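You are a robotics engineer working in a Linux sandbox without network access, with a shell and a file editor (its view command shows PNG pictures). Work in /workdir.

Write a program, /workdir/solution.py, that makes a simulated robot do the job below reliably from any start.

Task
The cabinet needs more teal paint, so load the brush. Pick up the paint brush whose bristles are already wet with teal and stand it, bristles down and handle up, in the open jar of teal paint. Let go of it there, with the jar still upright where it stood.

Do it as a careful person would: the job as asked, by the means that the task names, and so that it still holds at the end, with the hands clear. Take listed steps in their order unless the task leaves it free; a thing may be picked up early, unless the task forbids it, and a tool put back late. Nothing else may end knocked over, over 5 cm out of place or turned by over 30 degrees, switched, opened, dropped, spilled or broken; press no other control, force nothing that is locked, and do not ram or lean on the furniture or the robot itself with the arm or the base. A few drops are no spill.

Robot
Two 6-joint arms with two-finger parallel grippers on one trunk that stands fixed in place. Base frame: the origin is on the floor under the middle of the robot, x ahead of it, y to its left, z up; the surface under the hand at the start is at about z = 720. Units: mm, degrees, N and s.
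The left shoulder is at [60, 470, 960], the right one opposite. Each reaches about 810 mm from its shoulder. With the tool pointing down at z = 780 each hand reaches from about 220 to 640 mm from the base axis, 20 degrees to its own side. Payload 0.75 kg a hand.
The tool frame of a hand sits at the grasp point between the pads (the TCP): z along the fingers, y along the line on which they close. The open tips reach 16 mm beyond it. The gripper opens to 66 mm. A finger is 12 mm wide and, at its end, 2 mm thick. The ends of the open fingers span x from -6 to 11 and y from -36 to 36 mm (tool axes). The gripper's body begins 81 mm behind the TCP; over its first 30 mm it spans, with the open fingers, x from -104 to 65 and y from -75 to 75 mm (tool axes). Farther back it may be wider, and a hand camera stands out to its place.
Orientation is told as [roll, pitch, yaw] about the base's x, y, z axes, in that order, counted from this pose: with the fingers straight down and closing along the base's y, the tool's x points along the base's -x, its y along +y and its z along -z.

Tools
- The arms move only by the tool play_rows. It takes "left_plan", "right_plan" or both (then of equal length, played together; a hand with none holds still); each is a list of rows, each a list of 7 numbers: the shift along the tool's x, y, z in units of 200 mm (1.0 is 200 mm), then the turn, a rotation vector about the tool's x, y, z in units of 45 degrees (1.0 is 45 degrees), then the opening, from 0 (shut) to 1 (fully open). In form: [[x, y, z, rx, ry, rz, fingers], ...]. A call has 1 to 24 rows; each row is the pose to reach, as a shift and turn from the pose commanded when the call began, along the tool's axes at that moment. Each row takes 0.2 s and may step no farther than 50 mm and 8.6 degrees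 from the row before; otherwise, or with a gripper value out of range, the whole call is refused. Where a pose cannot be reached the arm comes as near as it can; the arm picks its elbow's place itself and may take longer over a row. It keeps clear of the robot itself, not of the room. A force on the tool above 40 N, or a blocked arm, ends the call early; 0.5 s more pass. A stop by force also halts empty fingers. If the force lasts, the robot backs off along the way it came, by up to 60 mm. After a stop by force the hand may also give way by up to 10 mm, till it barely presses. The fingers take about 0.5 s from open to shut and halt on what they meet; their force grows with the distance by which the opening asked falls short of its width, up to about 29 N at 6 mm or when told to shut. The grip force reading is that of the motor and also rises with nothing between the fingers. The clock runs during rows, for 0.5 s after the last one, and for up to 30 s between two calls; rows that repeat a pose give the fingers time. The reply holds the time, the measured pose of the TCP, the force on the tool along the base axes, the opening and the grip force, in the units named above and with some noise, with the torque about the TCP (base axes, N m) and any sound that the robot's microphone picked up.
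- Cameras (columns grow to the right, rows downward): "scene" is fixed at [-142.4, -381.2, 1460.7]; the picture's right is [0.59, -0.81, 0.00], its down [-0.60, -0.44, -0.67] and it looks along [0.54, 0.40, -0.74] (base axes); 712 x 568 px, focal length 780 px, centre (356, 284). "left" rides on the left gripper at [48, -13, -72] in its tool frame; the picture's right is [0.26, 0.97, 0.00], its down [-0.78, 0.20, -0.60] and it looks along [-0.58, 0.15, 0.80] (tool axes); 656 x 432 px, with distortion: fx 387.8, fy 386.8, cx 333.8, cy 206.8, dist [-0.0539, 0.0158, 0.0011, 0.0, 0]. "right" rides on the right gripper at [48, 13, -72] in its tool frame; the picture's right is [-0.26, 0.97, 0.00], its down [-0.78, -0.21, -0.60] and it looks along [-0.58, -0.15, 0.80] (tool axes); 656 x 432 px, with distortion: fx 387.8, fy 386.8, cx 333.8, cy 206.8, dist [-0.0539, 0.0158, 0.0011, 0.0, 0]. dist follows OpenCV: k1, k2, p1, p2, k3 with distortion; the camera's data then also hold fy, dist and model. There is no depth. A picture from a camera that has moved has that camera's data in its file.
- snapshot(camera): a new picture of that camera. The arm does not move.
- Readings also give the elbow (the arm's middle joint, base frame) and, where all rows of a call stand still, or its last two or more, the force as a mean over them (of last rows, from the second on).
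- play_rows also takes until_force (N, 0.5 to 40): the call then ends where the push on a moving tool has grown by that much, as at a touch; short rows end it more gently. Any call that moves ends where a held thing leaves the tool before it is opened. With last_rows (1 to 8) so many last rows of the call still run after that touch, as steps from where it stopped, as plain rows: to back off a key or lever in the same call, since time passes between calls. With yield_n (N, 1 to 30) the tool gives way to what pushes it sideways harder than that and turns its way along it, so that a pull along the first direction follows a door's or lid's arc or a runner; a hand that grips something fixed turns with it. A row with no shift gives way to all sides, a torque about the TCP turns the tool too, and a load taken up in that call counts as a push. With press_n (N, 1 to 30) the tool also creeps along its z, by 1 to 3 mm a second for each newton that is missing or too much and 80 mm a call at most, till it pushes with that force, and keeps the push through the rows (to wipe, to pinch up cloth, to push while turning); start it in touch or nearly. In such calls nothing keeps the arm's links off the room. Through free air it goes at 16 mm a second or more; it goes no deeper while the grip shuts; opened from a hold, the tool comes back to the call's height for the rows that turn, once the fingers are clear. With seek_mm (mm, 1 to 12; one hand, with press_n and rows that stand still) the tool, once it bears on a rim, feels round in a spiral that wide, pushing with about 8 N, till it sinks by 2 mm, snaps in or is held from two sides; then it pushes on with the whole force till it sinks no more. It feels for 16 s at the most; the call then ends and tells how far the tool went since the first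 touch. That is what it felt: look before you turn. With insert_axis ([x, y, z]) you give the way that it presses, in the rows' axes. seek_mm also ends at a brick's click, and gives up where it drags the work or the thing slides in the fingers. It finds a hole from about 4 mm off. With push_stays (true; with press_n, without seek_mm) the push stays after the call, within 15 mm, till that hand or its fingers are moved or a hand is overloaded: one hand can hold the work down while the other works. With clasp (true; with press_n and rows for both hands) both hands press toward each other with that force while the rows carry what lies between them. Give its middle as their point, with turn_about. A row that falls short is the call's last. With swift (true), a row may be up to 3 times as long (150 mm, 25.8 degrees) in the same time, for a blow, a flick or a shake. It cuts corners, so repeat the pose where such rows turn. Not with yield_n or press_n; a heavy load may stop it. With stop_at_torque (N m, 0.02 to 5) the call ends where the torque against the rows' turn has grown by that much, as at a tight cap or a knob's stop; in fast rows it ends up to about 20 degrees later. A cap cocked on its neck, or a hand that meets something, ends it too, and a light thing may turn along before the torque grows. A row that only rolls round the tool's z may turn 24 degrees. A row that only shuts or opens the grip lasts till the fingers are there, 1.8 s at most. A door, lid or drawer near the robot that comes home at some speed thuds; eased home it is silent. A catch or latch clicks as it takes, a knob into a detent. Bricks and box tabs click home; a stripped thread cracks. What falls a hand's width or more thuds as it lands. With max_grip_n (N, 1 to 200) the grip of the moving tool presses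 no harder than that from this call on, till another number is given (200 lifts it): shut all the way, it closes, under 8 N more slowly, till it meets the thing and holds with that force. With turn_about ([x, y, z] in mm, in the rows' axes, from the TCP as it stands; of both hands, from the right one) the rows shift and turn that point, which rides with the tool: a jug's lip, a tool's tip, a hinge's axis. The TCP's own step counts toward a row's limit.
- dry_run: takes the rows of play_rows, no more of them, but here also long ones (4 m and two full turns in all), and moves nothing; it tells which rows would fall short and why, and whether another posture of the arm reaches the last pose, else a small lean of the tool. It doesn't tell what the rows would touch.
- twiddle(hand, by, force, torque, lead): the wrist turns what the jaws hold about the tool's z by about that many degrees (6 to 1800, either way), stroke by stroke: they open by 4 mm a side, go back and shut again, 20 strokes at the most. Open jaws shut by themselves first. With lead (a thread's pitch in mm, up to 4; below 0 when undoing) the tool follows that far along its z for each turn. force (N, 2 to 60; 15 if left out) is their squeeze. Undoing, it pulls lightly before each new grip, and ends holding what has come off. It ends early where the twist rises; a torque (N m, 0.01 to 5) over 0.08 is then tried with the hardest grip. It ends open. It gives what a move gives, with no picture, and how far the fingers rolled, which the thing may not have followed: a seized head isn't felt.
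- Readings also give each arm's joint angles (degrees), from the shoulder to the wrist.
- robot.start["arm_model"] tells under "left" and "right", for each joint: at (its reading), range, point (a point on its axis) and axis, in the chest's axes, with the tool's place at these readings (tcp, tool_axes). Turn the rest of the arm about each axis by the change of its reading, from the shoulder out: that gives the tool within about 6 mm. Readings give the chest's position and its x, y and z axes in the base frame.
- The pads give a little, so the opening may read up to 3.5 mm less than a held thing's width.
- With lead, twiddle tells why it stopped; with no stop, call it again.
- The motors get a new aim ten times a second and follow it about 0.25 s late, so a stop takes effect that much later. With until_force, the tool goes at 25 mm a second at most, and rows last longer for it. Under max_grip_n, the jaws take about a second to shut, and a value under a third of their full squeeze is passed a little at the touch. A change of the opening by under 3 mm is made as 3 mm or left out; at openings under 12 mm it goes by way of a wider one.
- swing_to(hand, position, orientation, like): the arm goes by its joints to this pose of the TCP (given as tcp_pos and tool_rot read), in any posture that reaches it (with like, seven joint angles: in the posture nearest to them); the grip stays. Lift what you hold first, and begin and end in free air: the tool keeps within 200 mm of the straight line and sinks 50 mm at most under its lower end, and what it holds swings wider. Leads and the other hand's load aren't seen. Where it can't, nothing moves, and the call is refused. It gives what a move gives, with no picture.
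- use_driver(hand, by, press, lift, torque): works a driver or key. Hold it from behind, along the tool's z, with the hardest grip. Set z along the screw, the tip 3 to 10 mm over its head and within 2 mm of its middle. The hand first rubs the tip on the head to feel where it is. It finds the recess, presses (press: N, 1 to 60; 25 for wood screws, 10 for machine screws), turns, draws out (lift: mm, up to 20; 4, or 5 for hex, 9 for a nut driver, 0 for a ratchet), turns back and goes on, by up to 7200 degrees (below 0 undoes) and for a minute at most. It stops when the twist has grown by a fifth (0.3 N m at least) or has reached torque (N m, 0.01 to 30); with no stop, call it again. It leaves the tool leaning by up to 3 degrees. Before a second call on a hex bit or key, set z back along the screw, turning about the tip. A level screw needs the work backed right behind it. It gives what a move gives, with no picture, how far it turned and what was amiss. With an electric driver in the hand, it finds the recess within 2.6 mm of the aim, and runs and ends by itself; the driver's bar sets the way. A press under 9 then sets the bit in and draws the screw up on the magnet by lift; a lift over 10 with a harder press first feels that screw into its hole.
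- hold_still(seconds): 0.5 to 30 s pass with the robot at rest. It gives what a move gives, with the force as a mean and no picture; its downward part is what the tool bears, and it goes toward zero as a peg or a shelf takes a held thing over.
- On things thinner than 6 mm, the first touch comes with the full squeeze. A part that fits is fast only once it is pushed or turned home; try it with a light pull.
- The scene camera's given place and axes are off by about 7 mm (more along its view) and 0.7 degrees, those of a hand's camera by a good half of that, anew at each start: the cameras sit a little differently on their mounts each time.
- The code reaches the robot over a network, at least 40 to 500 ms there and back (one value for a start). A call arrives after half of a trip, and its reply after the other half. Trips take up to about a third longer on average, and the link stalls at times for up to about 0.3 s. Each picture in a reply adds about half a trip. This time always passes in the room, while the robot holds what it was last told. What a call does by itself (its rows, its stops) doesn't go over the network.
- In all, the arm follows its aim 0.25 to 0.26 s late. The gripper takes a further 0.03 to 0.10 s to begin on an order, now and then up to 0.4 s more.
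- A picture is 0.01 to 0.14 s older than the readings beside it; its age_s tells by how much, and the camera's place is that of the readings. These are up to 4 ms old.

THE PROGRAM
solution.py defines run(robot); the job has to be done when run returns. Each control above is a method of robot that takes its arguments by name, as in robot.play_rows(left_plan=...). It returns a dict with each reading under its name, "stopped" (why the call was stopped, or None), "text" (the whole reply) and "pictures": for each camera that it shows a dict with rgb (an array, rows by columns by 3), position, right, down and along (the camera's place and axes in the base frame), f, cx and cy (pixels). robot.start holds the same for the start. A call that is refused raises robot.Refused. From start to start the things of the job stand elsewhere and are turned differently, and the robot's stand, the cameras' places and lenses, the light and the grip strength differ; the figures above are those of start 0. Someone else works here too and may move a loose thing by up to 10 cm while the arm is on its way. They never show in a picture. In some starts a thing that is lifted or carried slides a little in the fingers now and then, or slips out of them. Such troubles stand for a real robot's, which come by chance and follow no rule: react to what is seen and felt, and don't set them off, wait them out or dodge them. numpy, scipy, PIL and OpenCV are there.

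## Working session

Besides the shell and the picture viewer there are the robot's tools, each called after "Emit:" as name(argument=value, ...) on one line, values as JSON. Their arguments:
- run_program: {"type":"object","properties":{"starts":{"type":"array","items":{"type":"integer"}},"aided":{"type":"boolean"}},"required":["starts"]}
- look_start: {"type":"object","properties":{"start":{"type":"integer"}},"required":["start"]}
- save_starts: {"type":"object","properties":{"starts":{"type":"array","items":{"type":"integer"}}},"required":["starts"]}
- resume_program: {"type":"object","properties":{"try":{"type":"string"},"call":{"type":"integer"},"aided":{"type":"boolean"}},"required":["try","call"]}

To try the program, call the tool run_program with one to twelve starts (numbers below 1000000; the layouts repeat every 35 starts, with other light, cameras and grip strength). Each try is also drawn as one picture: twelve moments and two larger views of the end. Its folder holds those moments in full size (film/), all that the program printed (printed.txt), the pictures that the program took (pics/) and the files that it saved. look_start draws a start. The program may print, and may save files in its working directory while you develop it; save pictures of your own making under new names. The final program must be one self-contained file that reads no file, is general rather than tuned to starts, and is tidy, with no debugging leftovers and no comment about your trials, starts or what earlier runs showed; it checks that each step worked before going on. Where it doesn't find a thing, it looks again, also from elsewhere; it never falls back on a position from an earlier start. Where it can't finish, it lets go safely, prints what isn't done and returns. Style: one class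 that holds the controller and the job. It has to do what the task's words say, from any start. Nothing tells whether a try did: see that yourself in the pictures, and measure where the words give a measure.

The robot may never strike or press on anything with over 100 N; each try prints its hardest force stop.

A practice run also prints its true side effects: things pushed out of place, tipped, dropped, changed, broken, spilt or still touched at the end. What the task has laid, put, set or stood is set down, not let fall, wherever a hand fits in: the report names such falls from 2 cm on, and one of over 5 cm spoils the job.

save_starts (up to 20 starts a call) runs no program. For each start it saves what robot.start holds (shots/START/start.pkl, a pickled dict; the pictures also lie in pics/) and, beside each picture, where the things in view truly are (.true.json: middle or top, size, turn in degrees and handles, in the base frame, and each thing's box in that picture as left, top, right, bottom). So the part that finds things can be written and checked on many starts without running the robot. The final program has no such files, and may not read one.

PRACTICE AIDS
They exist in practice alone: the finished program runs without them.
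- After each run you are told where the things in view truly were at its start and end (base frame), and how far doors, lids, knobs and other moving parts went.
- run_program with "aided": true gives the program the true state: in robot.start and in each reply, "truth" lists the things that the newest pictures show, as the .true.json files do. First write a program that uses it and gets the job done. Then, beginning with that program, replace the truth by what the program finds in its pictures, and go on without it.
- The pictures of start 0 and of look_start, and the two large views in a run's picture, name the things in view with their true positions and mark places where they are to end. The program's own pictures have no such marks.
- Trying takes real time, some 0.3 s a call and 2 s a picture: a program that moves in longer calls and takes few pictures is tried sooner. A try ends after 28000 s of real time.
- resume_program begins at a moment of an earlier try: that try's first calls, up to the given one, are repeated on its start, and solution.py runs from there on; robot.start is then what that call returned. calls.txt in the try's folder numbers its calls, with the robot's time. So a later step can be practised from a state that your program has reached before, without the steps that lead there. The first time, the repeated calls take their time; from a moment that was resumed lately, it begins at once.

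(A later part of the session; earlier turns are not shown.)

View /tmp/ends.png

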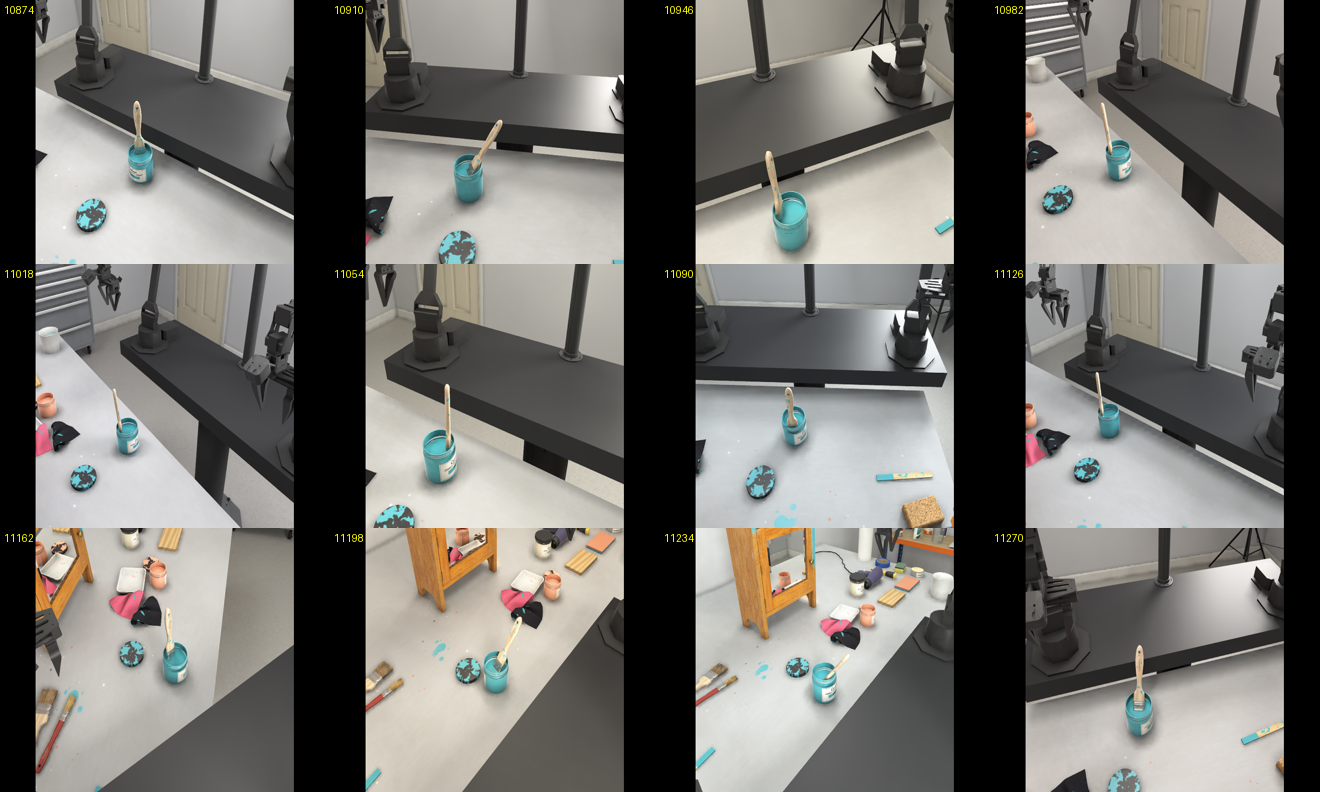

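Emit:
run_program(starts=[11306,11342,11378,11414,11450,11486,11522,11558,11594,11630,11666,11717])

```text
start 11306: the program ran to its end; ended at 281 s after 121 calls; force stops 0; side effects: none; picture: runs/076_start11306/film.png
truly, at the start (base frame, mm): wet paint brush middle [324.0, 95.0, 727.0], turned 123.0 degrees; teal paint jar middle [394.0, -77.0, 764.0], turned 88.0 degrees; teal paint jar lid middle [475.0, -197.0, 727.0], turned -90.0 degrees; black rag middle [470.0, -357.0, 734.0], its own corners [[495.0, -351.0, 721.0], [501.0, -296.0, 721.0], [393.0, -324.0, 721.0], [474.0, -455.0, 721.0]], 42% lying open; used stir stick middle [440.0, 308.0, 722.0], turned -85.0 degrees
truly, at the end (base frame, mm): wet paint brush middle [324.0, 95.0, 727.0], turned 123.0 degrees; teal paint jar middle [394.0, -77.0, 764.0], turned 88.0 degrees; coral paint jar middle [459.0, -539.0, 754.0], turned -50.0 degrees; black rag middle [470.0, -357.0, 734.0], its own corners [[495.0, -351.0, 721.0], [501.0, -296.0, 721.0], [393.0, -324.0, 721.0], [474.0, -455.0, 721.0]], 42% lying open; used stir stick middle [440.0, 308.0, 722.0], turned -85.0 degrees; sanding block middle [550.0, 338.0, 735.0], turned -75.0 degrees; pink rag middle [555.0, -398.0, 734.0], its own corners [[552.0, -424.0, 721.0], [498.0, -435.0, 721.0], [516.0, -324.0, 721.0], [654.0, -393.0, 721.0]], 42% lying open
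Setback: the jar is not where it was seen before.
Setback: the jar is not where it was seen before.
Setback: the jar is not where it was seen before.
Setback: the jar is not where it was seen before.
Setback: the jar is not where it was seen before.
Setback: the jar is not where it was seen before.
Setback: the jar is not where it was seen before.
Setback: the jar is not where it was seen before.
Setback: the jar is not where it was seen before.
Setback: the jar is not where it was seen before.
Setback: the jar is not where it was seen before.
Setback: the jar is not where it was seen before.
Setback: the jar is not where it was seen before.
Setback: the jar is not where it was seen before.
Not done: the brush is not seen standing in the jar.

start 11342: the program ran to its end; ended at 90 s after 59 calls; force stops 0; side effects: none; picture: runs/076_start11342/film.png
truly, at the start (base frame, mm): wet paint brush middle [306.0, 146.0, 727.0], turned 142.0 degrees; teal paint jar middle [374.0, -73.0, 764.0], turned 87.0 degrees; teal paint jar lid middle [475.0, -205.0, 727.0], turned -90.0 degrees; used stir stick middle [440.0, 300.0, 722.0], turned -85.0 degrees
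truly, at the end (base frame, mm): wet paint brush middle [413.0, -82.0, 823.0], turned 167.0 degrees; teal paint jar middle [376.0, -73.0, 764.0], turned 88.0 degrees; black rag middle [470.0, -457.0, 734.0], its own corners [[495.0, -451.0, 721.0], [501.0, -396.0, 721.0], [393.0, -424.0, 721.0], [474.0, -555.0, 721.0]], 42% lying open; used stir stick middle [440.0, 300.0, 722.0], turned -85.0 degrees; coral paint jar middle [459.0, -639.0, 754.0], turned -50.0 degrees; sanding block middle [550.0, 330.0, 735.0], turned -75.0 degrees; pink rag middle [555.0, -498.0, 734.0], its own corners [[552.0, -524.0, 721.0], [498.0, -535.0, 721.0], [516.0, -424.0, 721.0], [654.0, -493.0, 721.0]], 42% lying open; teal paint jar lid middle [475.0, -205.0, 727.0], turned -90.0 degrees
truly, parts that move: water mister trigger turns from 0 (shut) to 20 (open) degrees: -0 at the start, -0 to -0 on the way, -0 at the end; mirror door turns from 0 (shut) to 120 (open) degrees: 0 at the start, 0 to 0 on the way, 0 at the end
Done: the brush stands in the jar.

start 11378: the program ran to its end; ended at 98 s after 58 calls; force stops 0; side effects: none; picture: runs/076_start11378/film.png
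truly, at the start (base frame, mm): wet paint brush middle [405.0, 142.0, 727.0], turned -50.0 degrees; teal paint jar middle [271.0, -41.0, 764.0], turned -125.0 degrees; teal paint jar lid middle [481.0, -125.0, 727.0], turned -90.0 degrees; used stir stick middle [446.0, 380.0, 722.0], turned -85.0 degrees; sanding block middle [556.0, 410.0, 735.0], turned -75.0 degrees; water mister trigger middle [740.0, 419.0, 900.0], turned to -0.0 degrees (shut 0.0, open 20.0); narrow paint brush middle [648.0, 182.0, 725.0], turned -94.0 degrees; water mister middle [740.0, 450.0, 832.0], turned 90.0 degrees; black rag middle [520.0, -407.0, 734.0], its own corners [[545.0, -401.0, 721.0], [551.0, -346.0, 721.0], [443.0, -374.0, 721.0], [524.0, -505.0, 721.0]], 42% lying open; wide paint brush middle [717.0, 182.0, 728.0], turned -82.0 degrees
truly, at the end (base frame, mm): wet paint brush middle [250.0, -62.0, 838.0], turned 46.0 degrees; teal paint jar middle [271.0, -41.0, 764.0], turned -125.0 degrees; used stir stick middle [446.0, 380.0, 722.0], turned -85.0 degrees; black rag middle [520.0, -407.0, 734.0], its own corners [[545.0, -401.0, 721.0], [551.0, -346.0, 721.0], [443.0, -374.0, 721.0], [524.0, -505.0, 721.0]], 42% lying open; coral paint jar middle [509.0, -589.0, 754.0], turned -50.0 degrees; sanding block middle [556.0, 410.0, 735.0], turned -75.0 degrees
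truly, parts that move: water mister trigger turns from 0 (shut) to 20 (open) degrees: -0 at the start, -0 to -0 on the way, -0 at the end; mirror door turns from 0 (shut) to 120 (open) degrees: 0 at the start, 0 to 0 on the way, 0 at the end
Done: the brush stands in the jar.

start 11414: the program ran to its end; ended at 84 s after 62 calls; force stops 0; side effects: none; picture: runs/076_start11414/film.png
truly, at the start (base frame, mm): wet paint brush middle [365.0, 156.0, 727.0], turned -57.0 degrees; teal paint jar middle [392.0, -134.0, 764.0], turned -9.0 degrees; teal paint jar lid middle [538.0, -75.0, 727.0], turned -90.0 degrees
truly, at the end (base frame, mm): wet paint brush middle [426.0, -153.0, 823.0], turned 151.0 degrees; teal paint jar middle [392.0, -134.0, 764.0], turned -9.0 degrees; used stir stick middle [503.0, 430.0, 722.0], turned -85.0 degrees
Done: the brush stands in the jar.

start 11450: the program ran to its end; ended at 93 s after 59 calls; force stops 0; side effects: none; picture: runs/076_start11450/film.png
truly, at the start (base frame, mm): wet paint brush middle [322.0, 49.0, 727.0], turned 91.0 degrees; teal paint jar middle [440.0, -98.0, 764.0], turned -86.0 degrees; teal paint jar lid middle [564.0, -75.0, 727.0], turned -90.0 degrees
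truly, at the end (base frame, mm): wet paint brush middle [466.0, -113.0, 838.0], turned 151.0 degrees; teal paint jar middle [440.0, -98.0, 764.0], turned -85.0 degrees; used stir stick middle [529.0, 430.0, 722.0], turned -85.0 degrees
Done: the brush stands in the jar.

start 11486: the program ran to its end; ended at 100 s after 71 calls; force stops 0; side effects: none; picture: runs/076_start11486/film.png
truly, at the start (base frame, mm): wet paint brush middle [306.0, 210.0, 727.0], turned -24.0 degrees; teal paint jar middle [250.0, -113.0, 764.0], turned 8.0 degrees; teal paint jar lid middle [476.0, -175.0, 727.0], turned -90.0 degrees; used stir stick middle [441.0, 330.0, 722.0], turned -85.0 degrees
truly, at the end (base frame, mm): wet paint brush middle [227.0, -143.0, 819.0], turned 53.0 degrees; teal paint jar middle [249.0, -114.0, 764.0], turned 7.0 degrees; used stir stick middle [441.0, 330.0, 722.0], turned -85.0 degrees; black rag middle [520.0, -457.0, 734.0], its own corners [[545.0, -451.0, 721.0], [551.0, -396.0, 721.0], [443.0, -424.0, 721.0], [524.0, -555.0, 721.0]], 42% lying open; sanding block middle [551.0, 360.0, 735.0], turned -75.0 degrees; coral paint jar middle [509.0, -639.0, 754.0], turned -50.0 degrees
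Setback: the brush has been moved under the hand.
Done: the brush stands in the jar.

start 11522: the program ran to its end; ended at 82 s after 60 calls; force stops 0; side effects: none; picture: runs/076_start11522/film.png
truly, at the start (base frame, mm): wet paint brush middle [323.0, 68.0, 727.0], turned -170.0 degrees; teal paint jar middle [410.0, -93.0, 764.0], turned 5.0 degrees; teal paint jar lid middle [575.0, -114.0, 727.0], turned -90.0 degrees; black rag middle [570.0, -307.0, 734.0], its own corners [[595.0, -301.0, 721.0], [601.0, -246.0, 721.0], [493.0, -274.0, 721.0], [574.0, -405.0, 721.0]], 42% lying open; pink rag middle [655.0, -348.0, 734.0], its own corners [[652.0, -374.0, 721.0], [598.0, -385.0, 721.0], [616.0, -274.0, 721.0], [754.0, -343.0, 721.0]], 42% lying open; coral paint jar middle [559.0, -489.0, 754.0], turned -50.0 degrees
truly, at the end (base frame, mm): wet paint brush middle [415.0, -132.0, 822.0], turned 97.0 degrees; teal paint jar middle [410.0, -93.0, 764.0], turned 5.0 degrees; coral paint jar middle [559.0, -489.0, 754.0], turned -50.0 degrees; used stir stick middle [540.0, 391.0, 722.0], turned -85.0 degrees
Done: the brush stands in the jar.

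start 11558: the program ran to its end; ended at 126 s after 85 calls; force stops 0; side effects: none; picture: runs/076_start11558/film.png
truly, at the start (base frame, mm): wet paint brush middle [396.0, 118.0, 727.0], turned 50.0 degrees; teal paint jar middle [345.0, -63.0, 764.0], turned 66.0 degrees; teal paint jar lid middle [475.0, -66.0, 727.0], turned -90.0 degrees; black rag middle [470.0, -407.0, 734.0], its own corners [[495.0, -401.0, 721.0], [501.0, -346.0, 721.0], [393.0, -374.0, 721.0], [474.0, -505.0, 721.0]], 42% lying open
truly, at the end (base frame, mm): wet paint brush middle [363.0, -34.0, 818.0], turned -122.0 degrees; teal paint jar middle [343.0, -64.0, 764.0], turned 66.0 degrees; black rag middle [470.0, -407.0, 734.0], its own corners [[495.0, -401.0, 721.0], [501.0, -346.0, 721.0], [393.0, -374.0, 721.0], [474.0, -505.0, 721.0]], 42% lying open; coral paint jar middle [459.0, -589.0, 754.0], turned -50.0 degrees; pink rag middle [556.0, -448.0, 734.0], its own corners [[552.0, -473.0, 721.0], [498.0, -485.0, 721.0], [516.0, -374.0, 721.0], [654.0, -443.0, 721.0]], 42% lying open
truly, parts that move: water mister trigger turns from 0 (shut) to 20 (open) degrees: -0 at the start, -0 to -0 on the way, -0 at the end; mirror door turns from 0 (shut) to 120 (open) degrees: 0 at the start, 0 to 0 on the way, 0 at the end
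Setback: the brush is not under the hand.
Done: the brush stands in the jar.

start 11594: the program ran to its end; ended at 160 s after 97 calls; force stops 0; side effects: none; picture: runs/076_start11594/film.png
truly, at the start (base frame, mm): wet paint brush middle [306.0, 227.0, 727.0], turned -96.0 degrees; teal paint jar middle [370.0, -106.0, 764.0], turned -3.0 degrees; teal paint jar lid middle [525.0, -165.0, 727.0], turned -90.0 degrees; used stir stick middle [490.0, 340.0, 722.0], turned -85.0 degrees
truly, at the end (base frame, mm): wet paint brush middle [397.0, -119.0, 838.0], turned 154.0 degrees; teal paint jar middle [370.0, -106.0, 764.0], turned -3.0 degrees; black rag middle [520.0, -407.0, 734.0], its own corners [[545.0, -401.0, 721.0], [551.0, -346.0, 721.0], [443.0, -374.0, 721.0], [524.0, -505.0, 721.0]], 42% lying open; used stir stick middle [490.0, 340.0, 722.0], turned -85.0 degrees; coral paint jar middle [509.0, -589.0, 754.0], turned -50.0 degrees
truly, parts that move: mirror door turns from 0 (shut) to 120 (open) degrees: 0 at the start, 0 to 0 on the way, 0 at the end
Setback: the brush slipped out of the fingers.
Setback: the brush is not under the hand.
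Done: the brush stands in the jar.

start 11630: the program ran to its end; ended at 100 s after 70 calls; force stops 0; side effects: none; picture: runs/076_start11630/film.png
truly, at the start (base frame, mm): wet paint brush middle [301.0, 206.0, 727.0], turned -64.0 degrees; teal paint jar middle [250.0, -83.0, 764.0], turned -79.0 degrees; teal paint jar lid middle [389.0, -75.0, 727.0], turned -90.0 degrees; black rag middle [520.0, -357.0, 734.0], its own corners [[545.0, -351.0, 721.0], [551.0, -296.0, 721.0], [443.0, -324.0, 721.0], [524.0, -455.0, 721.0]], 42% lying open; used stir stick middle [354.0, 430.0, 722.0], turned -85.0 degrees
truly, at the end (base frame, mm): wet paint brush middle [236.0, -120.0, 822.0], turned 70.0 degrees; teal paint jar middle [250.0, -83.0, 764.0], turned -79.0 degrees; coral paint jar middle [509.0, -539.0, 754.0], turned -50.0 degrees; black rag middle [520.0, -357.0, 734.0], its own corners [[545.0, -351.0, 721.0], [551.0, -296.0, 721.0], [443.0, -324.0, 721.0], [524.0, -455.0, 721.0]], 42% lying open
truly, parts that move: mirror door turns from 0 (shut) to 120 (open) degrees: 0 at the start, 0 to 0 on the way, 0 at the end
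Done: the brush stands in the jar.

start 11666: the program ran to its end; ended at 94 s after 56 calls; force stops 0; side effects: none; picture: runs/076_start11666/film.png
truly, at the start (base frame, mm): wet paint brush middle [426.0, -104.0, 727.0], turned -165.0 degrees; teal paint jar middle [358.0, -286.0, 764.0], turned 23.0 degrees; black rag middle [520.0, -457.0, 734.0], its own corners [[545.0, -451.0, 721.0], [551.0, -396.0, 721.0], [443.0, -424.0, 721.0], [524.0, -555.0, 721.0]], 42% lying open; teal paint jar lid middle [525.0, -284.0, 727.0], turned -90.0 degrees; used stir stick middle [490.0, 221.0, 722.0], turned -85.0 degrees
truly, at the end (base frame, mm): wet paint brush middle [362.0, -238.0, 829.0], turned -95.0 degrees; teal paint jar middle [358.0, -286.0, 764.0], turned 23.0 degrees; black rag middle [520.0, -457.0, 734.0], its own corners [[545.0, -451.0, 721.0], [551.0, -396.0, 721.0], [443.0, -424.0, 721.0], [524.0, -555.0, 721.0]], 42% lying open; teal paint jar lid middle [525.0, -284.0, 727.0], turned -90.0 degrees; coral paint jar middle [509.0, -639.0, 754.0], turned -50.0 degrees
Done: the brush stands in the jar.

start 11717: the program ran to its end; ended at 130 s after 63 calls; force stops 0; side effects: none; picture: runs/076_start11717/film.png
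truly, at the start (base frame, mm): wet paint brush middle [364.0, 120.0, 727.0], turned -106.0 degrees; teal paint jar middle [350.0, -126.0, 764.0], turned -138.0 degrees; teal paint jar lid middle [575.0, -155.0, 727.0], turned -90.0 degrees; used stir stick middle [540.0, 350.0, 722.0], turned -85.0 degrees
truly, at the end (base frame, mm): wet paint brush middle [377.0, -154.0, 823.0], turned 134.0 degrees; teal paint jar middle [350.0, -126.0, 764.0], turned -137.0 degrees; black rag middle [570.0, -407.0, 734.0], its own corners [[595.0, -401.0, 721.0], [601.0, -346.0, 721.0], [493.0, -374.0, 721.0], [574.0, -505.0, 721.0]], 42% lying open; coral paint jar middle [559.0, -589.0, 754.0], turned -50.0 degrees
truly, parts that move: mirror door turns from 0 (shut) to 120 (open) degrees: 0 at the start, 0 to 0 on the way, 0 at the end
Done: the brush stands in the jar.
```

```bash
cd /workdir; ls runs/076_start11306/pics | grep png | tr '\n' ' '; awk '{printf "%s:%s%s ", $1,$2,($4=="snapshot"?"S":"")}' runs/076_start11306/calls.txt | cut -c1-500; cat dev/t_jars.py | head -30; cat runs/076_start11306/pics/001_scene.json
```

```text
000_left.png 000_right.png 000_scene.png 001_scene.png 006_right.png 007_scene.png 014_scene.png 018_right.png 019_scene.png 026_scene.png 030_right.png 031_scene.png 038_scene.png 042_right.png 043_scene.png 050_scene.png 053_left.png 054_scene.png 060_scene.png 063_left.png 064_scene.png 070_scene.png 073_left.png 074_scene.png 080_scene.png 083_left.png 084_scene.png 089_scene.png 092_left.png 093_scene.png 098_scene.png 101_left.png 102_scene.png 107_scene.png 109_left.png 110_scene.png 115_scene.png 117_left.png 118_scene.png 123_scene.png 125_left.png 126_scene.png 131_scene.png 133_left.png 134_scene.png 1:0.2S 2:4.9 3:9.7 4:11.6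 5:11.9S 6:12.5S 7:14.3 8:16.1 9:17.4 10:22.6 11:23.6 12:23.8S 13:30.8 14:32.8 15:33.0S 16:33.6S 17:35.5 18:37.2 19:38.6 20:43.8 21:44.7 22:45.0S 23:51.5 24:53.5 25:53.7S 26:54.3S 27:56.2 28:57.9 29:59.3 30:64.6 31:65.6 32:65.8S 33:72.5 34:74.5 35:74.8S 36:75.4S 37:77.2 38:78.9 39:80.3 40:85.5 41:86.5 42:86.8S 43:97.1 44:97.4S 45:98.0S 46:99.7 47:101.0 48:102.4 49:106.2 50:106.5S 51:116.9 52:117.1S 53:117.8S 54:119.4 55:120.8 56:122.2 57:126.0 58:126.2S 59:136.0 60:136.2
import json,glob,sys,numpy as np,os
from PIL import Image
np.set_printoptions(precision=1,suppress=True,linewidth=200)
g={}; exec(open('dev/core.py').read(),g); B=g['BrushLoader']
d=sys.argv[1]; true=np.array([float(sys.argv[2]),float(sys.argv[3]),720])
for f in sorted(glob.glob(d+'/pics/*.json')):
    p=json.load(open(f)); p['rgb']=np.array(Image.open(f[:-4]+'png').convert('RGB')); name=f.split('_')[-1][:-5]
    L=B.__new__(B); res=[]; L.note=lambda k,v,b,c: res.append(round(c,2)); v=B.make_view(name,p)
    j,n=L.find_jar(v,true); dist=np.linalg.norm(true-v['pose'][:3,3])
    print(os.path.basename(f),res,None if j is None else j[:3,3]-true,'dist',round(dist),'allowed',round(8+dist*np.radians(1.6*v['angle_error'])))
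{"position": [779.2, -117.6, 1391.8], "right": [0.2679, 0.9635, 0.0], "down": [0.663, -0.1843, -0.7255], "along": [-0.699, 0.1943, -0.6882], "f": 731.1, "cx": 356.0, "cy": 284.0, "age_s": 0.094}
```

View /workdir/runs/076_start11306/film.png

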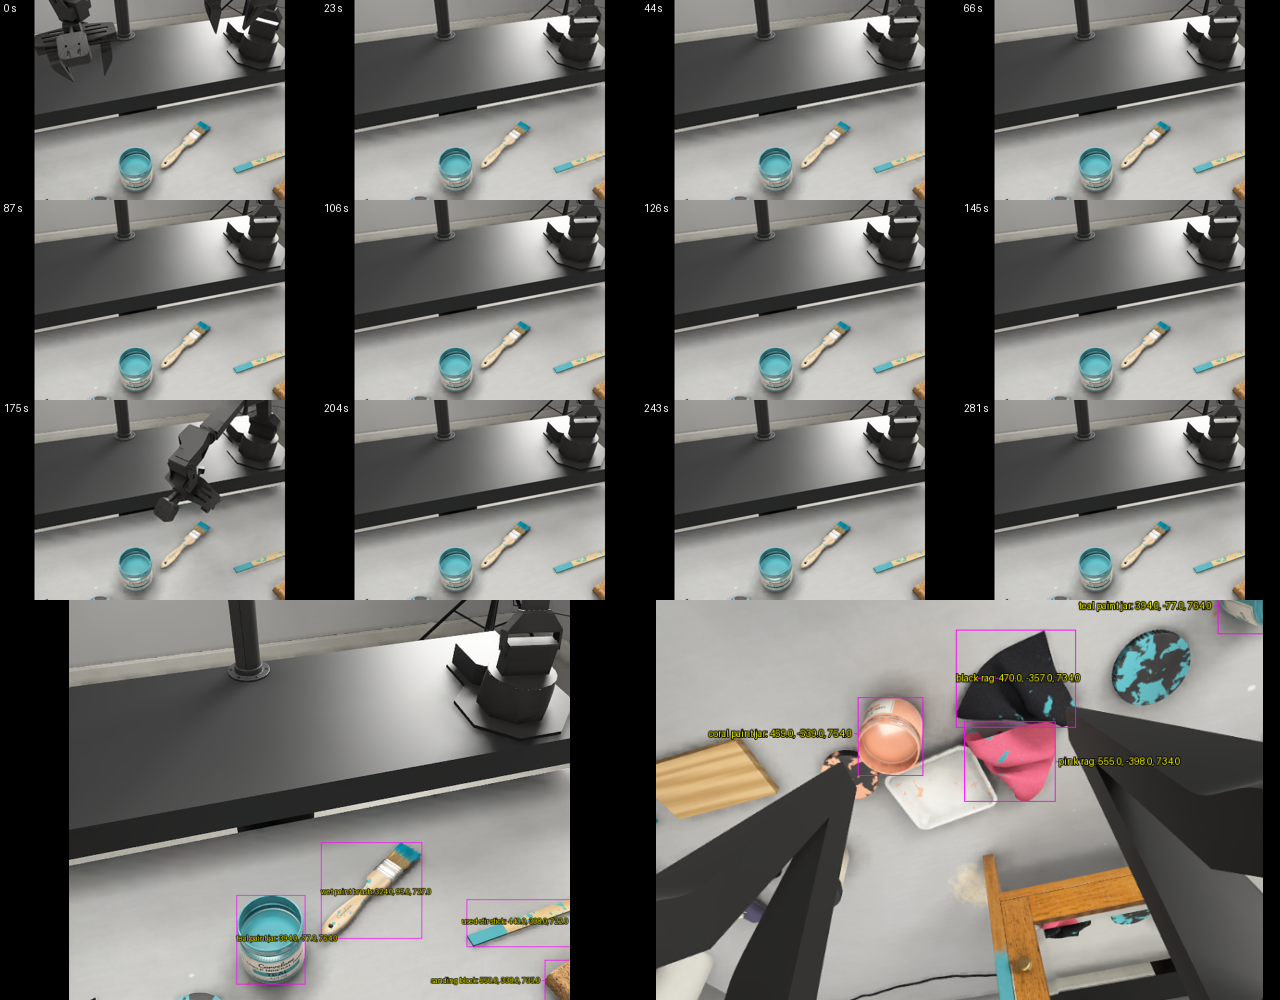

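```bash
cd /workdir && md5sum solution.py final_e.py && wc -l dev/p_*.py && cat dev/t_jars.py && ls runs/076_start11306 runs/076_start11306/pics | head -50
```

```text
78667de400741ca4d2806c77f5c82c7f  solution.py
78667de400741ca4d2806c77f5c82c7f  final_e.py
  318 dev/p_arm.py
   75 dev/p_dev.py
  114 dev/p_head.py
  479 dev/p_job.py
  257 dev/p_plan.py
  307 dev/p_vision.py
 1550 total
import json,glob,sys,numpy as np,os
from PIL import Image
np.set_printoptions(precision=1,suppress=True,linewidth=200)
g={}; exec(open('dev/core.py').read(),g); B=g['BrushLoader']
d=sys.argv[1]; true=np.array([float(sys.argv[2]),float(sys.argv[3]),720])
for f in sorted(glob.glob(d+'/pics/*.json')):
    p=json.load(open(f)); p['rgb']=np.array(Image.open(f[:-4]+'png').convert('RGB')); name=f.split('_')[-1][:-5]
    L=B.__new__(B); res=[]; L.note=lambda k,v,b,c: res.append(round(c,2)); v=B.make_view(name,p)
    j,n=L.find_jar(v,true); dist=np.linalg.norm(true-v['pose'][:3,3])
    print(os.path.basename(f),res,None if j is None else j[:3,3]-true,'dist',round(dist),'allowed',round(8+dist*np.radians(1.6*v['angle_error'])))
runs/076_start11306:
calls.txt
film
film.png
pics
printed.txt
solution.py

runs/076_start11306/pics:
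000_left.json
000_left.png
000_right.json
000_right.png
000_scene.json
000_scene.png
001_scene.json
001_scene.png
006_right.json
006_right.png
007_scene.json
007_scene.png
014_scene.json
014_scene.png
018_right.json
018_right.png
019_scene.json
019_scene.png
026_scene.json
026_scene.png
030_right.json
030_right.png
031_scene.json
031_scene.png
038_scene.json
038_scene.png
042_right.json
042_right.png
043_scene.json
043_scene.png
050_scene.json
050_scene.png
053_left.json
053_left.png
054_scene.json
054_scene.png
060_scene.json
060_scene.png
063_left.json
063_left.png
064_scene.json
```

```bash
cd /workdir && cat dev/p_head.py dev/p_vision.py
```

```text
"""Stand the teal-wet brush, bristles down, in the open jar of teal paint.

One hand takes the brush by its neck and turns it upright; the other hand's
camera watches brush and jar and guides the brush in. Lengths are in mm, angles
in degrees, poses are 4 x 4 matrices in the base frame.
"""
import itertools
from functools import partial

import cv2
import numpy as np
from scipy.spatial.transform import Rotation

TABLE_Z = 720.0
UP = np.array([0.0, 0.0, 1.0])

# Brush frame: origin at the bristle tips, x to the handle's end, z through the flat face.
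BRUSH_STATIONS = [0, 48, 80, 98, 104, 110, 116, 127, 140, 160, 185, 200, 215, 224, 228]
BRUSH_HALF_WIDTHS = [21, 19.5, 18.5, 18, 15, 10.5, 8.5, 7.5, 8.3, 11, 13.3, 12.7, 10, 5.5, 1]
BRUSH_HALF_THICKNESS = 5.5
BRUSH_AXIS_Z = TABLE_Z + 7.0
BRUSH_LENGTH = 228.0
PAINT_END, BRISTLE_END, FERRULE_END, SHOULDER_END, NECK = 27.0, 48.0, 80.0, 98.0, 130.0

# Jar frame: origin under its middle, on the table.
JAR_RADIUS, RIM_RADIUS, FOOT_RADIUS = 43.8, 42.5, 43.1
JAR_HEIGHT, JAR_FLOOR = 88.0, 3.0

# Tool frame: where the pads take the brush, and the hand as spheres (x, y, z, radius).
FINGER_CORNERS = np.array([[-6.0, 0.0, 16.0], [11.0, 0.0, 16.0]])
FINGER_SPHERES = [(x, side * y, z, r) for side in (-1, 1)
                  for x, y, z, r in ((2, 34, 6, 8), (1, 40, -20, 13), (-14, 43, -55, 14), (16, 43, -55, 14))]
BODY_SPHERES = [(x, side * y, z, r) for side in (-1, 1)
                for x, y, z, r in ((-9, 64, -92, 13), (9, 64, -92, 13), (-16, 30, -94, 15), (16, 30, -94, 15))]
BODY_SPHERES += [(54, 0, -80, 16), (-90, 0, -106, 29), (-48, 0, -118, 16),
                 (0, 0, -120, 34), (0, 0, -160, 40), (0, 0, -200, 42)]
HAND_SPHERES = np.array(FINGER_SPHERES + BODY_SPHERES, float)
CAMERA_IN_TOOL = np.array([48.0, 0.0, -72.0])
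CAMERA_PITCH = 36.0
FULL_OPENING, LEAST_HELD_WIDTH, LEAST_NECK_WIDTH = 66.0, 1.5, 13.3

# The robot's own table-like base plate, and the room that the hands may use.
PLATE_LOW, PLATE_HIGH = np.array([-240.0, -600.0, 768.0]), np.array([176.0, 600.0, 827.0])
PLATE_MARGIN = 25.0    # how far off a camera may have the plate's edge
WORK_AREA = (np.array([90.0, -480.0]), np.array([720.0, 520.0]))
HAND_X_RANGE = (-120.0, 700.0)
CARRY_Z = 985.0

# Putting the brush in: the tips' height over the jar's floor, the lean, and how far off the jar's middle
# the brush's axis passes the rim when it leans there. A steep brush stays put on the slippery floor.
HOVER_HEIGHT, MOUTH_HEIGHT = 122.0, 72.0
LEAN, RIM_CONTACT = 2.5, 26.5
RETREAT = 70.0

# How far the held brush may be off where it is expected, along and about its own axes:
# by the arm's error at first sight, by its play from look to look, and by sliding between the pads.
ARM_SPREAD, SWAY_SPREAD, SLIP_SPREAD = (15, 12, 15, 4, 20, 6), (3, 4, 4, 1, 2.5, 2), (15, 0, 12, 0, 20, 0)

# Joints rest this far off their command (weight), give or take the dead band (friction).
JOINT_SAG = np.array([0.0, -1.35, -0.4, 0.0, 0.0, 0.0])
DEAD_BAND = np.array([0.15, 1.1, 0.45, 0.25, 0.3, 0.2])

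ATTEMPTS, TRIES_PER_GRASP, BEARINGS_PER_GRIP = 14, 2, 4
HANDS = ("left", "right")
OTHER = {"left": "right", "right": "left"}


class Setback(Exception):
    """A step did not work; the job starts over from a fresh look."""


def turn(axis, degrees):
    """Pose that turns about x (0), y (1) or z (2)."""
    c, s = np.cos(np.radians(degrees)), np.sin(np.radians(degrees))
    i, j = (axis + 1) % 3, (axis + 2) % 3
    pose = np.eye(4)
    pose[i, i], pose[i, j], pose[j, i], pose[j, j] = c, -s, s, c
    return pose


def shift(x=0.0, y=0.0, z=0.0):
    pose = np.eye(4)
    pose[:3, 3] = x, y, z
    return pose


def apply(pose, points):
    return np.asarray(points, float) @ pose[:3, :3].T + pose[:3, 3]


def unit(vectors):
    return vectors / (np.linalg.norm(vectors, axis=-1, keepdims=True) + 1e-9)


def heading(vector):
    return np.degrees(np.arctan2(vector[1], vector[0]))


def wrap(degrees):
    return (degrees + 180.0) % 360.0 - 180.0


def twist_between(start, end):
    """Shift and rotation vector from one pose to another, in the first one's axes."""
    step = np.linalg.inv(start) @ end
    return np.r_[step[:3, 3], Rotation.from_matrix(step[:3, :3]).as_rotvec(degrees=True)]


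def twisted(pose, twist):
    step = shift(*twist[:3])
    step[:3, :3] = Rotation.from_rotvec(twist[3:], degrees=True).as_matrix()
    return pose @ step


    # ------------------------------------------------------------------ pictures

    @staticmethod
    def make_view(name, picture):
        """A picture as camera pose, lens, and maps of warmth (wood > 0 > teal) and of what robot or glare hide."""
        rgb = cv2.GaussianBlur(picture["rgb"].astype(np.float32), (0, 0), 0.7)
        light, clipped = rgb.sum(axis=2), rgb > 251
        grey = (light > 300) & (light < 720) & (np.ptp(rgb, axis=2) < 0.08 * light) & ~clipped.any(axis=2)
        if grey.any():
            rgb /= 3 * np.median(rgb[grey] / light[grey][:, None], axis=0)
        # An overexposed channel is guessed from the others: grey, unless green shows more than blue, as wood does.
        red, green, blue = np.moveaxis(rgb, 2, 0)
        blue = np.where(clipped[..., 2], rgb.max(axis=2), blue)
        yellowed = np.maximum(green, blue + np.clip(6 * (green - blue), 0, 0.2 * blue))
        green = np.where(clipped[..., 0] & clipped[..., 1], yellowed, green)
        red = np.where(clipped[..., 0], np.maximum(red, green + 0.6 * (green - blue)), red)
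        warmth = (red - blue) / np.maximum(red + green + blue, 330)
        dark = (light < 270) & (np.abs(warmth) < 0.05)
        axes = np.array([picture["right"], picture["down"], picture["along"]], float).T
        pose = shift(*picture["position"])
        pose[:3, :3] = Rotation.from_matrix(axes).as_matrix()
        return {
            "name": name, "pose": pose, "warmth": warmth,
            "height_error": 9.0 if name == "scene" else 14.0,
            "angle_error": 0.7 if name == "scene" else 4.0,
            "dark": dark, "hidden": dark | (clipped[..., 1] & (np.abs(warmth) < 0.015)),
            "focal": np.array([picture["f"], picture.get("fy", picture["f"])]),
            "centre": np.array([picture["cx"], picture["cy"]]) - 0.5,
            "radial": np.asarray(picture.get("dist", (0.0, 0.0)))[:2],
        }

    @staticmethod
    def project(view, points):
        local = (points - view["pose"][:3, 3]) @ view["pose"][:3, :3]
        flat = local[..., :2] / np.maximum(local[..., 2:], 1.0)
        r2 = np.minimum((flat ** 2).sum(axis=-1, keepdims=True), 2.0)
        k1, k2 = view["radial"]
        return flat * (1 + r2 * (k1 + r2 * k2)) * view["focal"] + view["centre"]

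    def sample(self, view, points):
        """Warmth at these points, and whether the picture shows them."""
        height, width = view["warmth"].shape
        pixel = np.rint(self.project(view, points)).astype(int)
        col, row = pixel[..., 0].clip(0, width - 1), pixel[..., 1].clip(0, height - 1)
        inside = (col == pixel[..., 0]) & (row == pixel[..., 1])
        return view["warmth"][row, col], inside & ~view["hidden"][row, col]

    @staticmethod
    def share(values, seen, doubt):
        """Mean over the seen samples, drawn towards `doubt` where few are seen."""
        weight = np.where(seen, 1.0, 0.15)
        return (np.where(seen, values, doubt) * weight).sum(axis=-1) / weight.sum(axis=-1)

    # ------------------------------------------------------------------ how the things look

    @staticmethod
    def brush_outline(poses, eye, stations, sides):
        """Points of the brush's outline as seen from `eye`, and the outward way there."""
        axis, across, tip = poses[..., None, :3, 0], poses[..., None, :3, 1], poses[..., None, :3, 3]
        outward = unit(np.cross(axis, tip - eye))
        facing = np.tanh(8 * (outward * across).sum(axis=-1, keepdims=True))
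        half = np.interp(stations, BRUSH_STATIONS, BRUSH_HALF_WIDTHS)[:, None]
        round_part = np.minimum(half, BRUSH_HALF_THICKNESS)
        reach = (half - round_part) * facing * across + round_part * outward
        return tip + stations[:, None] * axis + sides[:, None] * reach, outward

    def brush_score(self, view, poses, lowest=0.0):
        """How much each pose shows teal tips, bare bristles, a ferrule and a wooden handle (0 to 1).

        What lies nearer to the tips than station `lowest` is left out, as hidden in the jar.
        """
        eye = view["pose"][:3, 3]

        def part(stations, sides, beyond=0.0):
            stations, sides = np.array(list(itertools.product(stations, sides)), float).T
            points, outward = self.brush_outline(poses, eye, stations, sides)
            warmth, seen = self.sample(view, points + beyond * sides[:, None] * outward)
            return warmth, seen & (stations >= lowest)

        def wooden(warmth):
            return np.clip((warmth - 0.015) / 0.03, 0, 1)

        paint, seen_paint = part((6, 12, 18), (-0.7, 0, 0.7))
        bristle, seen_bristle = part((35, 42), (-0.7, -0.25, 0.25, 0.7))
        ferrule, seen_ferrule = part((56, 64, 72), (-0.6, 0, 0.6))
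        shoulder, seen_shoulder = part((86, 92, 98), (-0.7, 0, 0.7))
        handle, seen_handle = part(range(125, 222, 12), (-0.5, 0.5))
        beside, seen_beside = part((38, 90, 120, 140, 160, 180, 200, 220), (-1, 1), 7.0)
        parts = [(PAINT_END, np.clip(-paint / 0.12, 0, 1), seen_paint, 0.7),
                 (BRISTLE_END, np.clip(bristle / 0.08, 0, 1), seen_bristle, 0.7),
                 (FERRULE_END, 1 - np.clip((np.abs(ferrule) - 0.04) / 0.04, 0, 1), seen_ferrule, 0.8),
                 (SHOULDER_END, wooden(shoulder), seen_shoulder, 0.6),
                 (BRUSH_LENGTH, wooden(handle), seen_handle, 0.6),
                 (BRUSH_LENGTH, 1 - 0.7 * wooden(beside), seen_beside, 0.9)]
        return np.prod([self.share(*looks) for end, *looks in parts if end > lowest], axis=0)

    def brush_edges(self, pose, eye, lowest=0.0):
        """Edge points, their tangents, their outward ways and the sign of the warmth inside."""
        axis, across, face = pose[:3, :3].T
        stations = np.repeat(np.r_[4:23:4, 32:46:3, 84:225:4], 2).astype(float)
        sides = np.resize([-1.0, 1.0], len(stations))
        points, outward = self.brush_outline(pose, eye, stations, sides)
        ahead, _ = self.brush_outline(pose, eye, stations + 2, sides)
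        edges = [(points, ahead - points, sides[:, None] * outward, np.sign(stations - PAINT_END))]
        near_face = face * np.tanh(4 * unit(eye - pose[:3, 3]) @ face) * BRUSH_HALF_THICKNESS
        for station, way, sign, half, lift in ((1.0, -1, -1, 14, 0), (PAINT_END, -1, 1, 14, 1),
                                               (BRISTLE_END, 1, 1, 13, 1), (FERRULE_END, -1, 1, 13, 1),
                                               (BRUSH_LENGTH - 0.5, 1, 1, 1, 0)):
            line = pose[:3, 3] + station * axis + lift * near_face + np.linspace(-half, half, 5)[:, None] * across
            edges.append((line, np.tile(across, (5, 1)), np.tile(way * axis, (5, 1)), np.full(5, sign)))
        columns = [np.concatenate(column) for column in zip(*edges)]
        shown = (columns[0] - pose[:3, 3]) @ axis > lowest - 1
        return [column[shown] for column in columns]

    @staticmethod
    def jar_outline(eyes, count, grow=0.0):
        """Closed outline in the jar's frame as seen from `eyes`: far rim, side, near foot, side."""
        bearing = np.arctan2(eyes[..., 1:2], eyes[..., 0:1])
        distance = np.hypot(eyes[..., 0:1], eyes[..., 1:2])
        tangent = np.arccos(np.minimum(JAR_RADIUS / (distance + 1e-9), 0.99))
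        arc, side = np.linspace(-1, 1, 2 * count), np.linspace(12, 60, count)
        ones = np.ones(count)
        angle = bearing + np.concatenate([np.pi + arc * (np.pi - tangent), -tangent * ones,
                                          arc * tangent, tangent * ones], axis=-1)
        radius = grow + np.repeat([RIM_RADIUS, JAR_RADIUS, FOOT_RADIUS, JAR_RADIUS], [2 * count, count] * 2)
        height = np.r_[np.full(2 * count, JAR_HEIGHT - 0.5 + grow), side[::-1],
                       np.full(2 * count, JAR_FLOOR - 0.6 * grow), side]
        return np.stack([radius * np.cos(angle), radius * np.sin(angle), height + 0 * angle], axis=-1)

    def jar_score(self, view, poses):
        """How much each upright pose shows a teal rim, foot and sides with no teal around them (0 to 1)."""
        feet = poses[:, None, :3, 3]
        eyes = view["pose"][:3, 3] - poses[:, :3, 3]
        angle = np.linspace(0, 2 * np.pi, 20, endpoint=False)
        circle = np.c_[np.cos(angle), np.sin(angle), 0 * angle]

        def teal(points):
            warmth, seen = self.sample(view, feet + points)
            return np.clip((-warmth - 0.02) / 0.06, 0, 1), np.clip((warmth - 0.02) / 0.02, 0, 1), seen

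        paint, label, seen = teal(self.jar_outline(eyes, 6, -2.5))
        around, _, _ = teal(self.jar_outline(eyes, 6, 3.5))
        rim_edge, body_edge = slice(0, 12), slice(12, None)
        border = paint * (1 - around)
        rim = self.share(border[:, rim_edge], seen[:, rim_edge], 0.0)
        body = self.share(np.maximum(border, 0.6 * label)[:, body_edge], seen[:, body_edge], 0.2)
        ring = teal((RIM_RADIUS - 1) * circle + (JAR_HEIGHT - 1) * UP)[0].mean(axis=-1)
        mouth = teal(30 * circle + JAR_HEIGHT * UP)[0].mean(axis=-1)
        return rim * (0.2 + 0.8 * body) * ring * (0.7 + 0.3 * mouth) * np.minimum(1, seen.mean(axis=-1) / 0.6)

    def jar_edges(self, pose, eye):
        """Like brush_edges; along the sides the edge is either teal paint or the warm label."""
        points = apply(pose, self.jar_outline(apply(np.linalg.inv(pose), eye), 14))
        tangents = np.concatenate([np.gradient(run, axis=0) for run in np.split(points, [28, 42, 70])])
        outward = points - apply(pose, [0, 0, JAR_HEIGHT / 2])
        order = np.r_[0:84, 28:42, 70:84]
        return points[order], tangents[order], outward[order], np.where(np.arange(len(order)) < 84, -1, 1)

    # ------------------------------------------------------------------ fitting a thing to pictures

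    def match_edges(self, view, edges, pose, reach_mm):
        """Seek the model's edges in the picture; gives model points, image normals and found offsets."""
        eye = view["pose"][:3, 3]
        points, tangents, outward, signs = edges(pose, eye)
        pixels = self.project(view, points)
        along = unit(self.project(view, points + unit(tangents)) - pixels)
        normals = np.c_[-along[:, 1], along[:, 0]]
        normals *= np.sign(((self.project(view, points + unit(outward)) - pixels) * normals).sum(1))[:, None]
        reach = int(max(3, reach_mm * view["focal"][0] / np.linalg.norm(points.mean(axis=0) - eye)))
        steps = np.arange(-reach - 2, reach + 3)
        lines = (pixels[:, None] + steps[:, None] * normals[:, None]).astype(np.float32)
        profile = cv2.remap(view["warmth"], lines[..., 0], lines[..., 1], cv2.INTER_LINEAR,
                            borderMode=cv2.BORDER_REPLICATE) * signs[:, None]
        drop = profile[:, :-2] - profile[:, 2:]
        inner, peaks = profile[:, :-4], drop[:, 1:-1]
        usable = (peaks >= drop[:, :-2]) & (peaks >= drop[:, 2:]) & (peaks > 0.012) & (inner > 0.02)
        merit = np.where(usable, np.sqrt(np.abs(peaks)) / (1 + (steps[2:-2] / reach) ** 2), 0)
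        best, index = merit.argmax(axis=1), np.arange(len(points))
        before, at, after = (drop[index, best + k] for k in range(3))
        offsets = steps[best + 2] + 0.5 * (after - before) / np.maximum(2 * at - before - after, 1e-6)
        size = np.array(view["warmth"].shape[::-1])
        found = (merit.max(axis=1) > 0) & ((pixels > 3) & (pixels < size - 4)).all(axis=1)
        targets = (pixels * normals).sum(axis=1) + offsets
        return view, apply(np.linalg.inv(pose), points[found]), normals[found], targets[found]

    def solve_pose(self, matches, pose, prior, spread, scale, centre=np.eye(4)):
        """Robust least squares on matched edges, held near `prior`; also gives how many edges agree."""
        def misses(candidate):
            return np.concatenate([(self.project(view, apply(candidate, points)) * normals).sum(axis=1) - targets
                                   for view, points, normals, targets in matches])

        def residuals(candidate):
            return np.r_[misses(candidate), twist_between(prior @ centre, candidate @ centre) / spread]

        for _ in range(6):
            error = residuals(pose)
            slopes = np.array([residuals(twisted(pose, 0.01 * step)) - error for step in np.eye(6)]).T / 0.01
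            weights = np.r_[0.3 / (1 + (error[:-6] / scale) ** 2), np.ones(6)]
            weighted = slopes.T * weights
            pose = twisted(pose, -np.linalg.solve(weighted @ slopes, weighted @ error))
        return pose, int((np.abs(misses(pose)) < 1.5).sum())

    def fit(self, view, edges, pose, spread):
        prior, agreeing = pose, 0
        for reach_mm, scale in ((6, 3.0), (4.5, 2.0), (3, 1.2), (2.5, 0.8)):
            matches = [self.match_edges(view, edges, pose, reach_mm)]
            pose, agreeing = self.solve_pose(matches, pose, prior, np.array(spread, float), scale)
        return pose, agreeing

    @staticmethod
    def best_pose(score, view, poses):
        if not len(poses):
            return None, 0.0
        scores = np.concatenate([score(view, poses[k:k + 4000]) for k in range(0, len(poses), 4000)])
        return poses[scores.argmax()], float(scores.max())

    @staticmethod
    def grid(low, high, step, z):
        xs, ys = np.meshgrid(np.arange(low[0], high[0], step), np.arange(low[1], high[1], step))
        return np.c_[xs.ravel(), ys.ravel(), np.full(xs.size, z)]

    @staticmethod
    def placed(turns, positions):
        poses = np.array(np.broadcast_to(turns, (len(positions), 4, 4)))
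        poses[:, :3, 3] = positions
        return poses

    @staticmethod
    def agrees(view, pose, place):
        """Whether a thing seen at `pose` may be at `place`, given how far the camera's aim can be off."""
        distance = np.linalg.norm(place - view["pose"][:3, 3])
        return np.linalg.norm(pose[:2, 3] - place[:2]) < 8 + distance * np.radians(1.6 * view["angle_error"])

    def find_jar(self, view, near=None, within=140.0):
        """Pose of the jar as this view has it, and how many edges agree; where expected, it may be half hidden."""
        low, high = WORK_AREA if near is None else (near[:2] - within, near[:2] + within)
        levels = np.arange(-2.4, 2.5, 0.6) * view["height_error"]
        feet = np.concatenate([self.grid(low, high, 3.0, TABLE_Z + level) for level in levels])
        spokes = [[[x * radius, y * radius, JAR_HEIGHT - 2] for radius in (35, 39, 43)]
                  for x, y in ((0, 1), (0, -1), (1, 0), (-1, 0))]
        feet = feet[self.sample(view, feet[:, None] + np.array(spokes)[:, 1])[0].min(axis=1) < -0.03]
        on_rim = self.sample(view, feet[:, None, None] + spokes)[0].min(axis=2) < -0.03
        feet = feet[on_rim.sum(axis=1) >= 3]
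        pose, score = self.best_pose(self.jar_score, view, self.placed(np.eye(4), feet))
        self.note("jar", view, pose, score)
        expected = score > 0 and near is not None and self.agrees(view, pose, near)
        if score < (0.25 if expected else 0.42):
            return None, 0
        height, tilt = view["height_error"], view["angle_error"]
        pose, agreeing = self.fit(view, self.jar_edges, pose, (30, 30, height, tilt, tilt, 0.01))
        self.note("jarfit", view, pose, agreeing)
        return (pose, agreeing) if agreeing >= 36 else (None, 0)

    def warm_spots(self, view, near, least_warmth):
        """Points at about the height of a lying brush where the picture shows wood or bristles."""
        low, high = WORK_AREA if near is None else (near[:2] - 150, near[:2] + 150)
        levels = np.arange(-2, 3) * view["height_error"]
        spots = np.concatenate([self.grid(low, high, 5.0, BRUSH_AXIS_Z + level) for level in levels])
        warmth, seen = self.sample(view, spots)
        return spots[seen & (warmth > least_warmth)]

    def find_lying_brush(self, view, near=None):
        """Pose of the wet brush on the table as this view has it, or None."""
        spots, poses = self.warm_spots(view, near, 0.06), []
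        for yaw in range(0, 360, 4):
            turned = turn(2, yaw)
            tips = spots - (PAINT_END + BRISTLE_END) / 2 * turned[:3, 0]
            warmth, seen = self.sample(view, tips + PAINT_END / 2 * turned[:3, 0])
            poses.append(self.placed(turned, tips[seen & (warmth < -0.08)]))
        for lie, least_score in ((FLAT, 0.45), (ON_EDGE, 0.6 if near is None else 0.3)):
            pose = self.confirm_lying_brush(view, shift(z=-lie[2, 3]) @ np.concatenate(poses) @ lie, least_score, 45)
            if pose is not None:
                return pose
        return None

    def find_tucked_brush(self, view, near=None):
        """Pose of a brush whose tips the base plate hides, found by its handle; or None."""
        spots, poses = self.warm_spots(view, near, 0.04), []
        for yaw in range(-88, 89, 4):
            turned = turn(2, yaw)
            tips = spots - NECK * turned[:3, 0]
            on_handle = self.sample(view, spots + 55 * turned[:3, 0])[0] > 0.03
            poses.append(self.placed(turned, tips[on_handle & (tips[:, 0] < PLATE_HIGH[0] + PLATE_MARGIN)]))
        return self.confirm_lying_brush(view, np.concatenate(poses), 0.28, 45)

    @staticmethod
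    def plate_mask(view):
        """The colourless pixels that may show the base plate and not the table."""
        rows, cols = np.indices(view["warmth"].shape)
        flat = (np.dstack([cols, rows]) - view["centre"]) / view["focal"]
        rays, eye = flat @ view["pose"][:3, :2].T + view["pose"][:3, 2], view["pose"][:3, 3]
        run = rays[..., 0] / np.maximum(-rays[..., 2], 0.01)
        ahead = np.minimum(*(eye[0] + run * max(eye[2] - corner[2], 0) for corner in (PLATE_LOW, PLATE_HIGH)))
        return (ahead < PLATE_HIGH[0] + PLATE_MARGIN) & (np.abs(view["warmth"]) < 0.03)

    def confirm_lying_brush(self, view, poses, least_score, least_edges):
        """The best of these poses fitted to the picture, or None if it does not look enough like the brush."""
        view = dict(view, hidden=view["hidden"] | self.plate_mask(view))
        pose, score = self.best_pose(self.brush_score, view, poses)
        self.note("brush", view, pose, score)
        if score < least_score:
            return None
        height, tilt = view["height_error"], view["angle_error"]
        pose, agreeing = self.fit(view, self.brush_edges, pose, (30, 30, height, tilt, tilt, 10))
        self.note("brushfit", view, pose, agreeing)
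        return pose if agreeing >= least_edges else None
```

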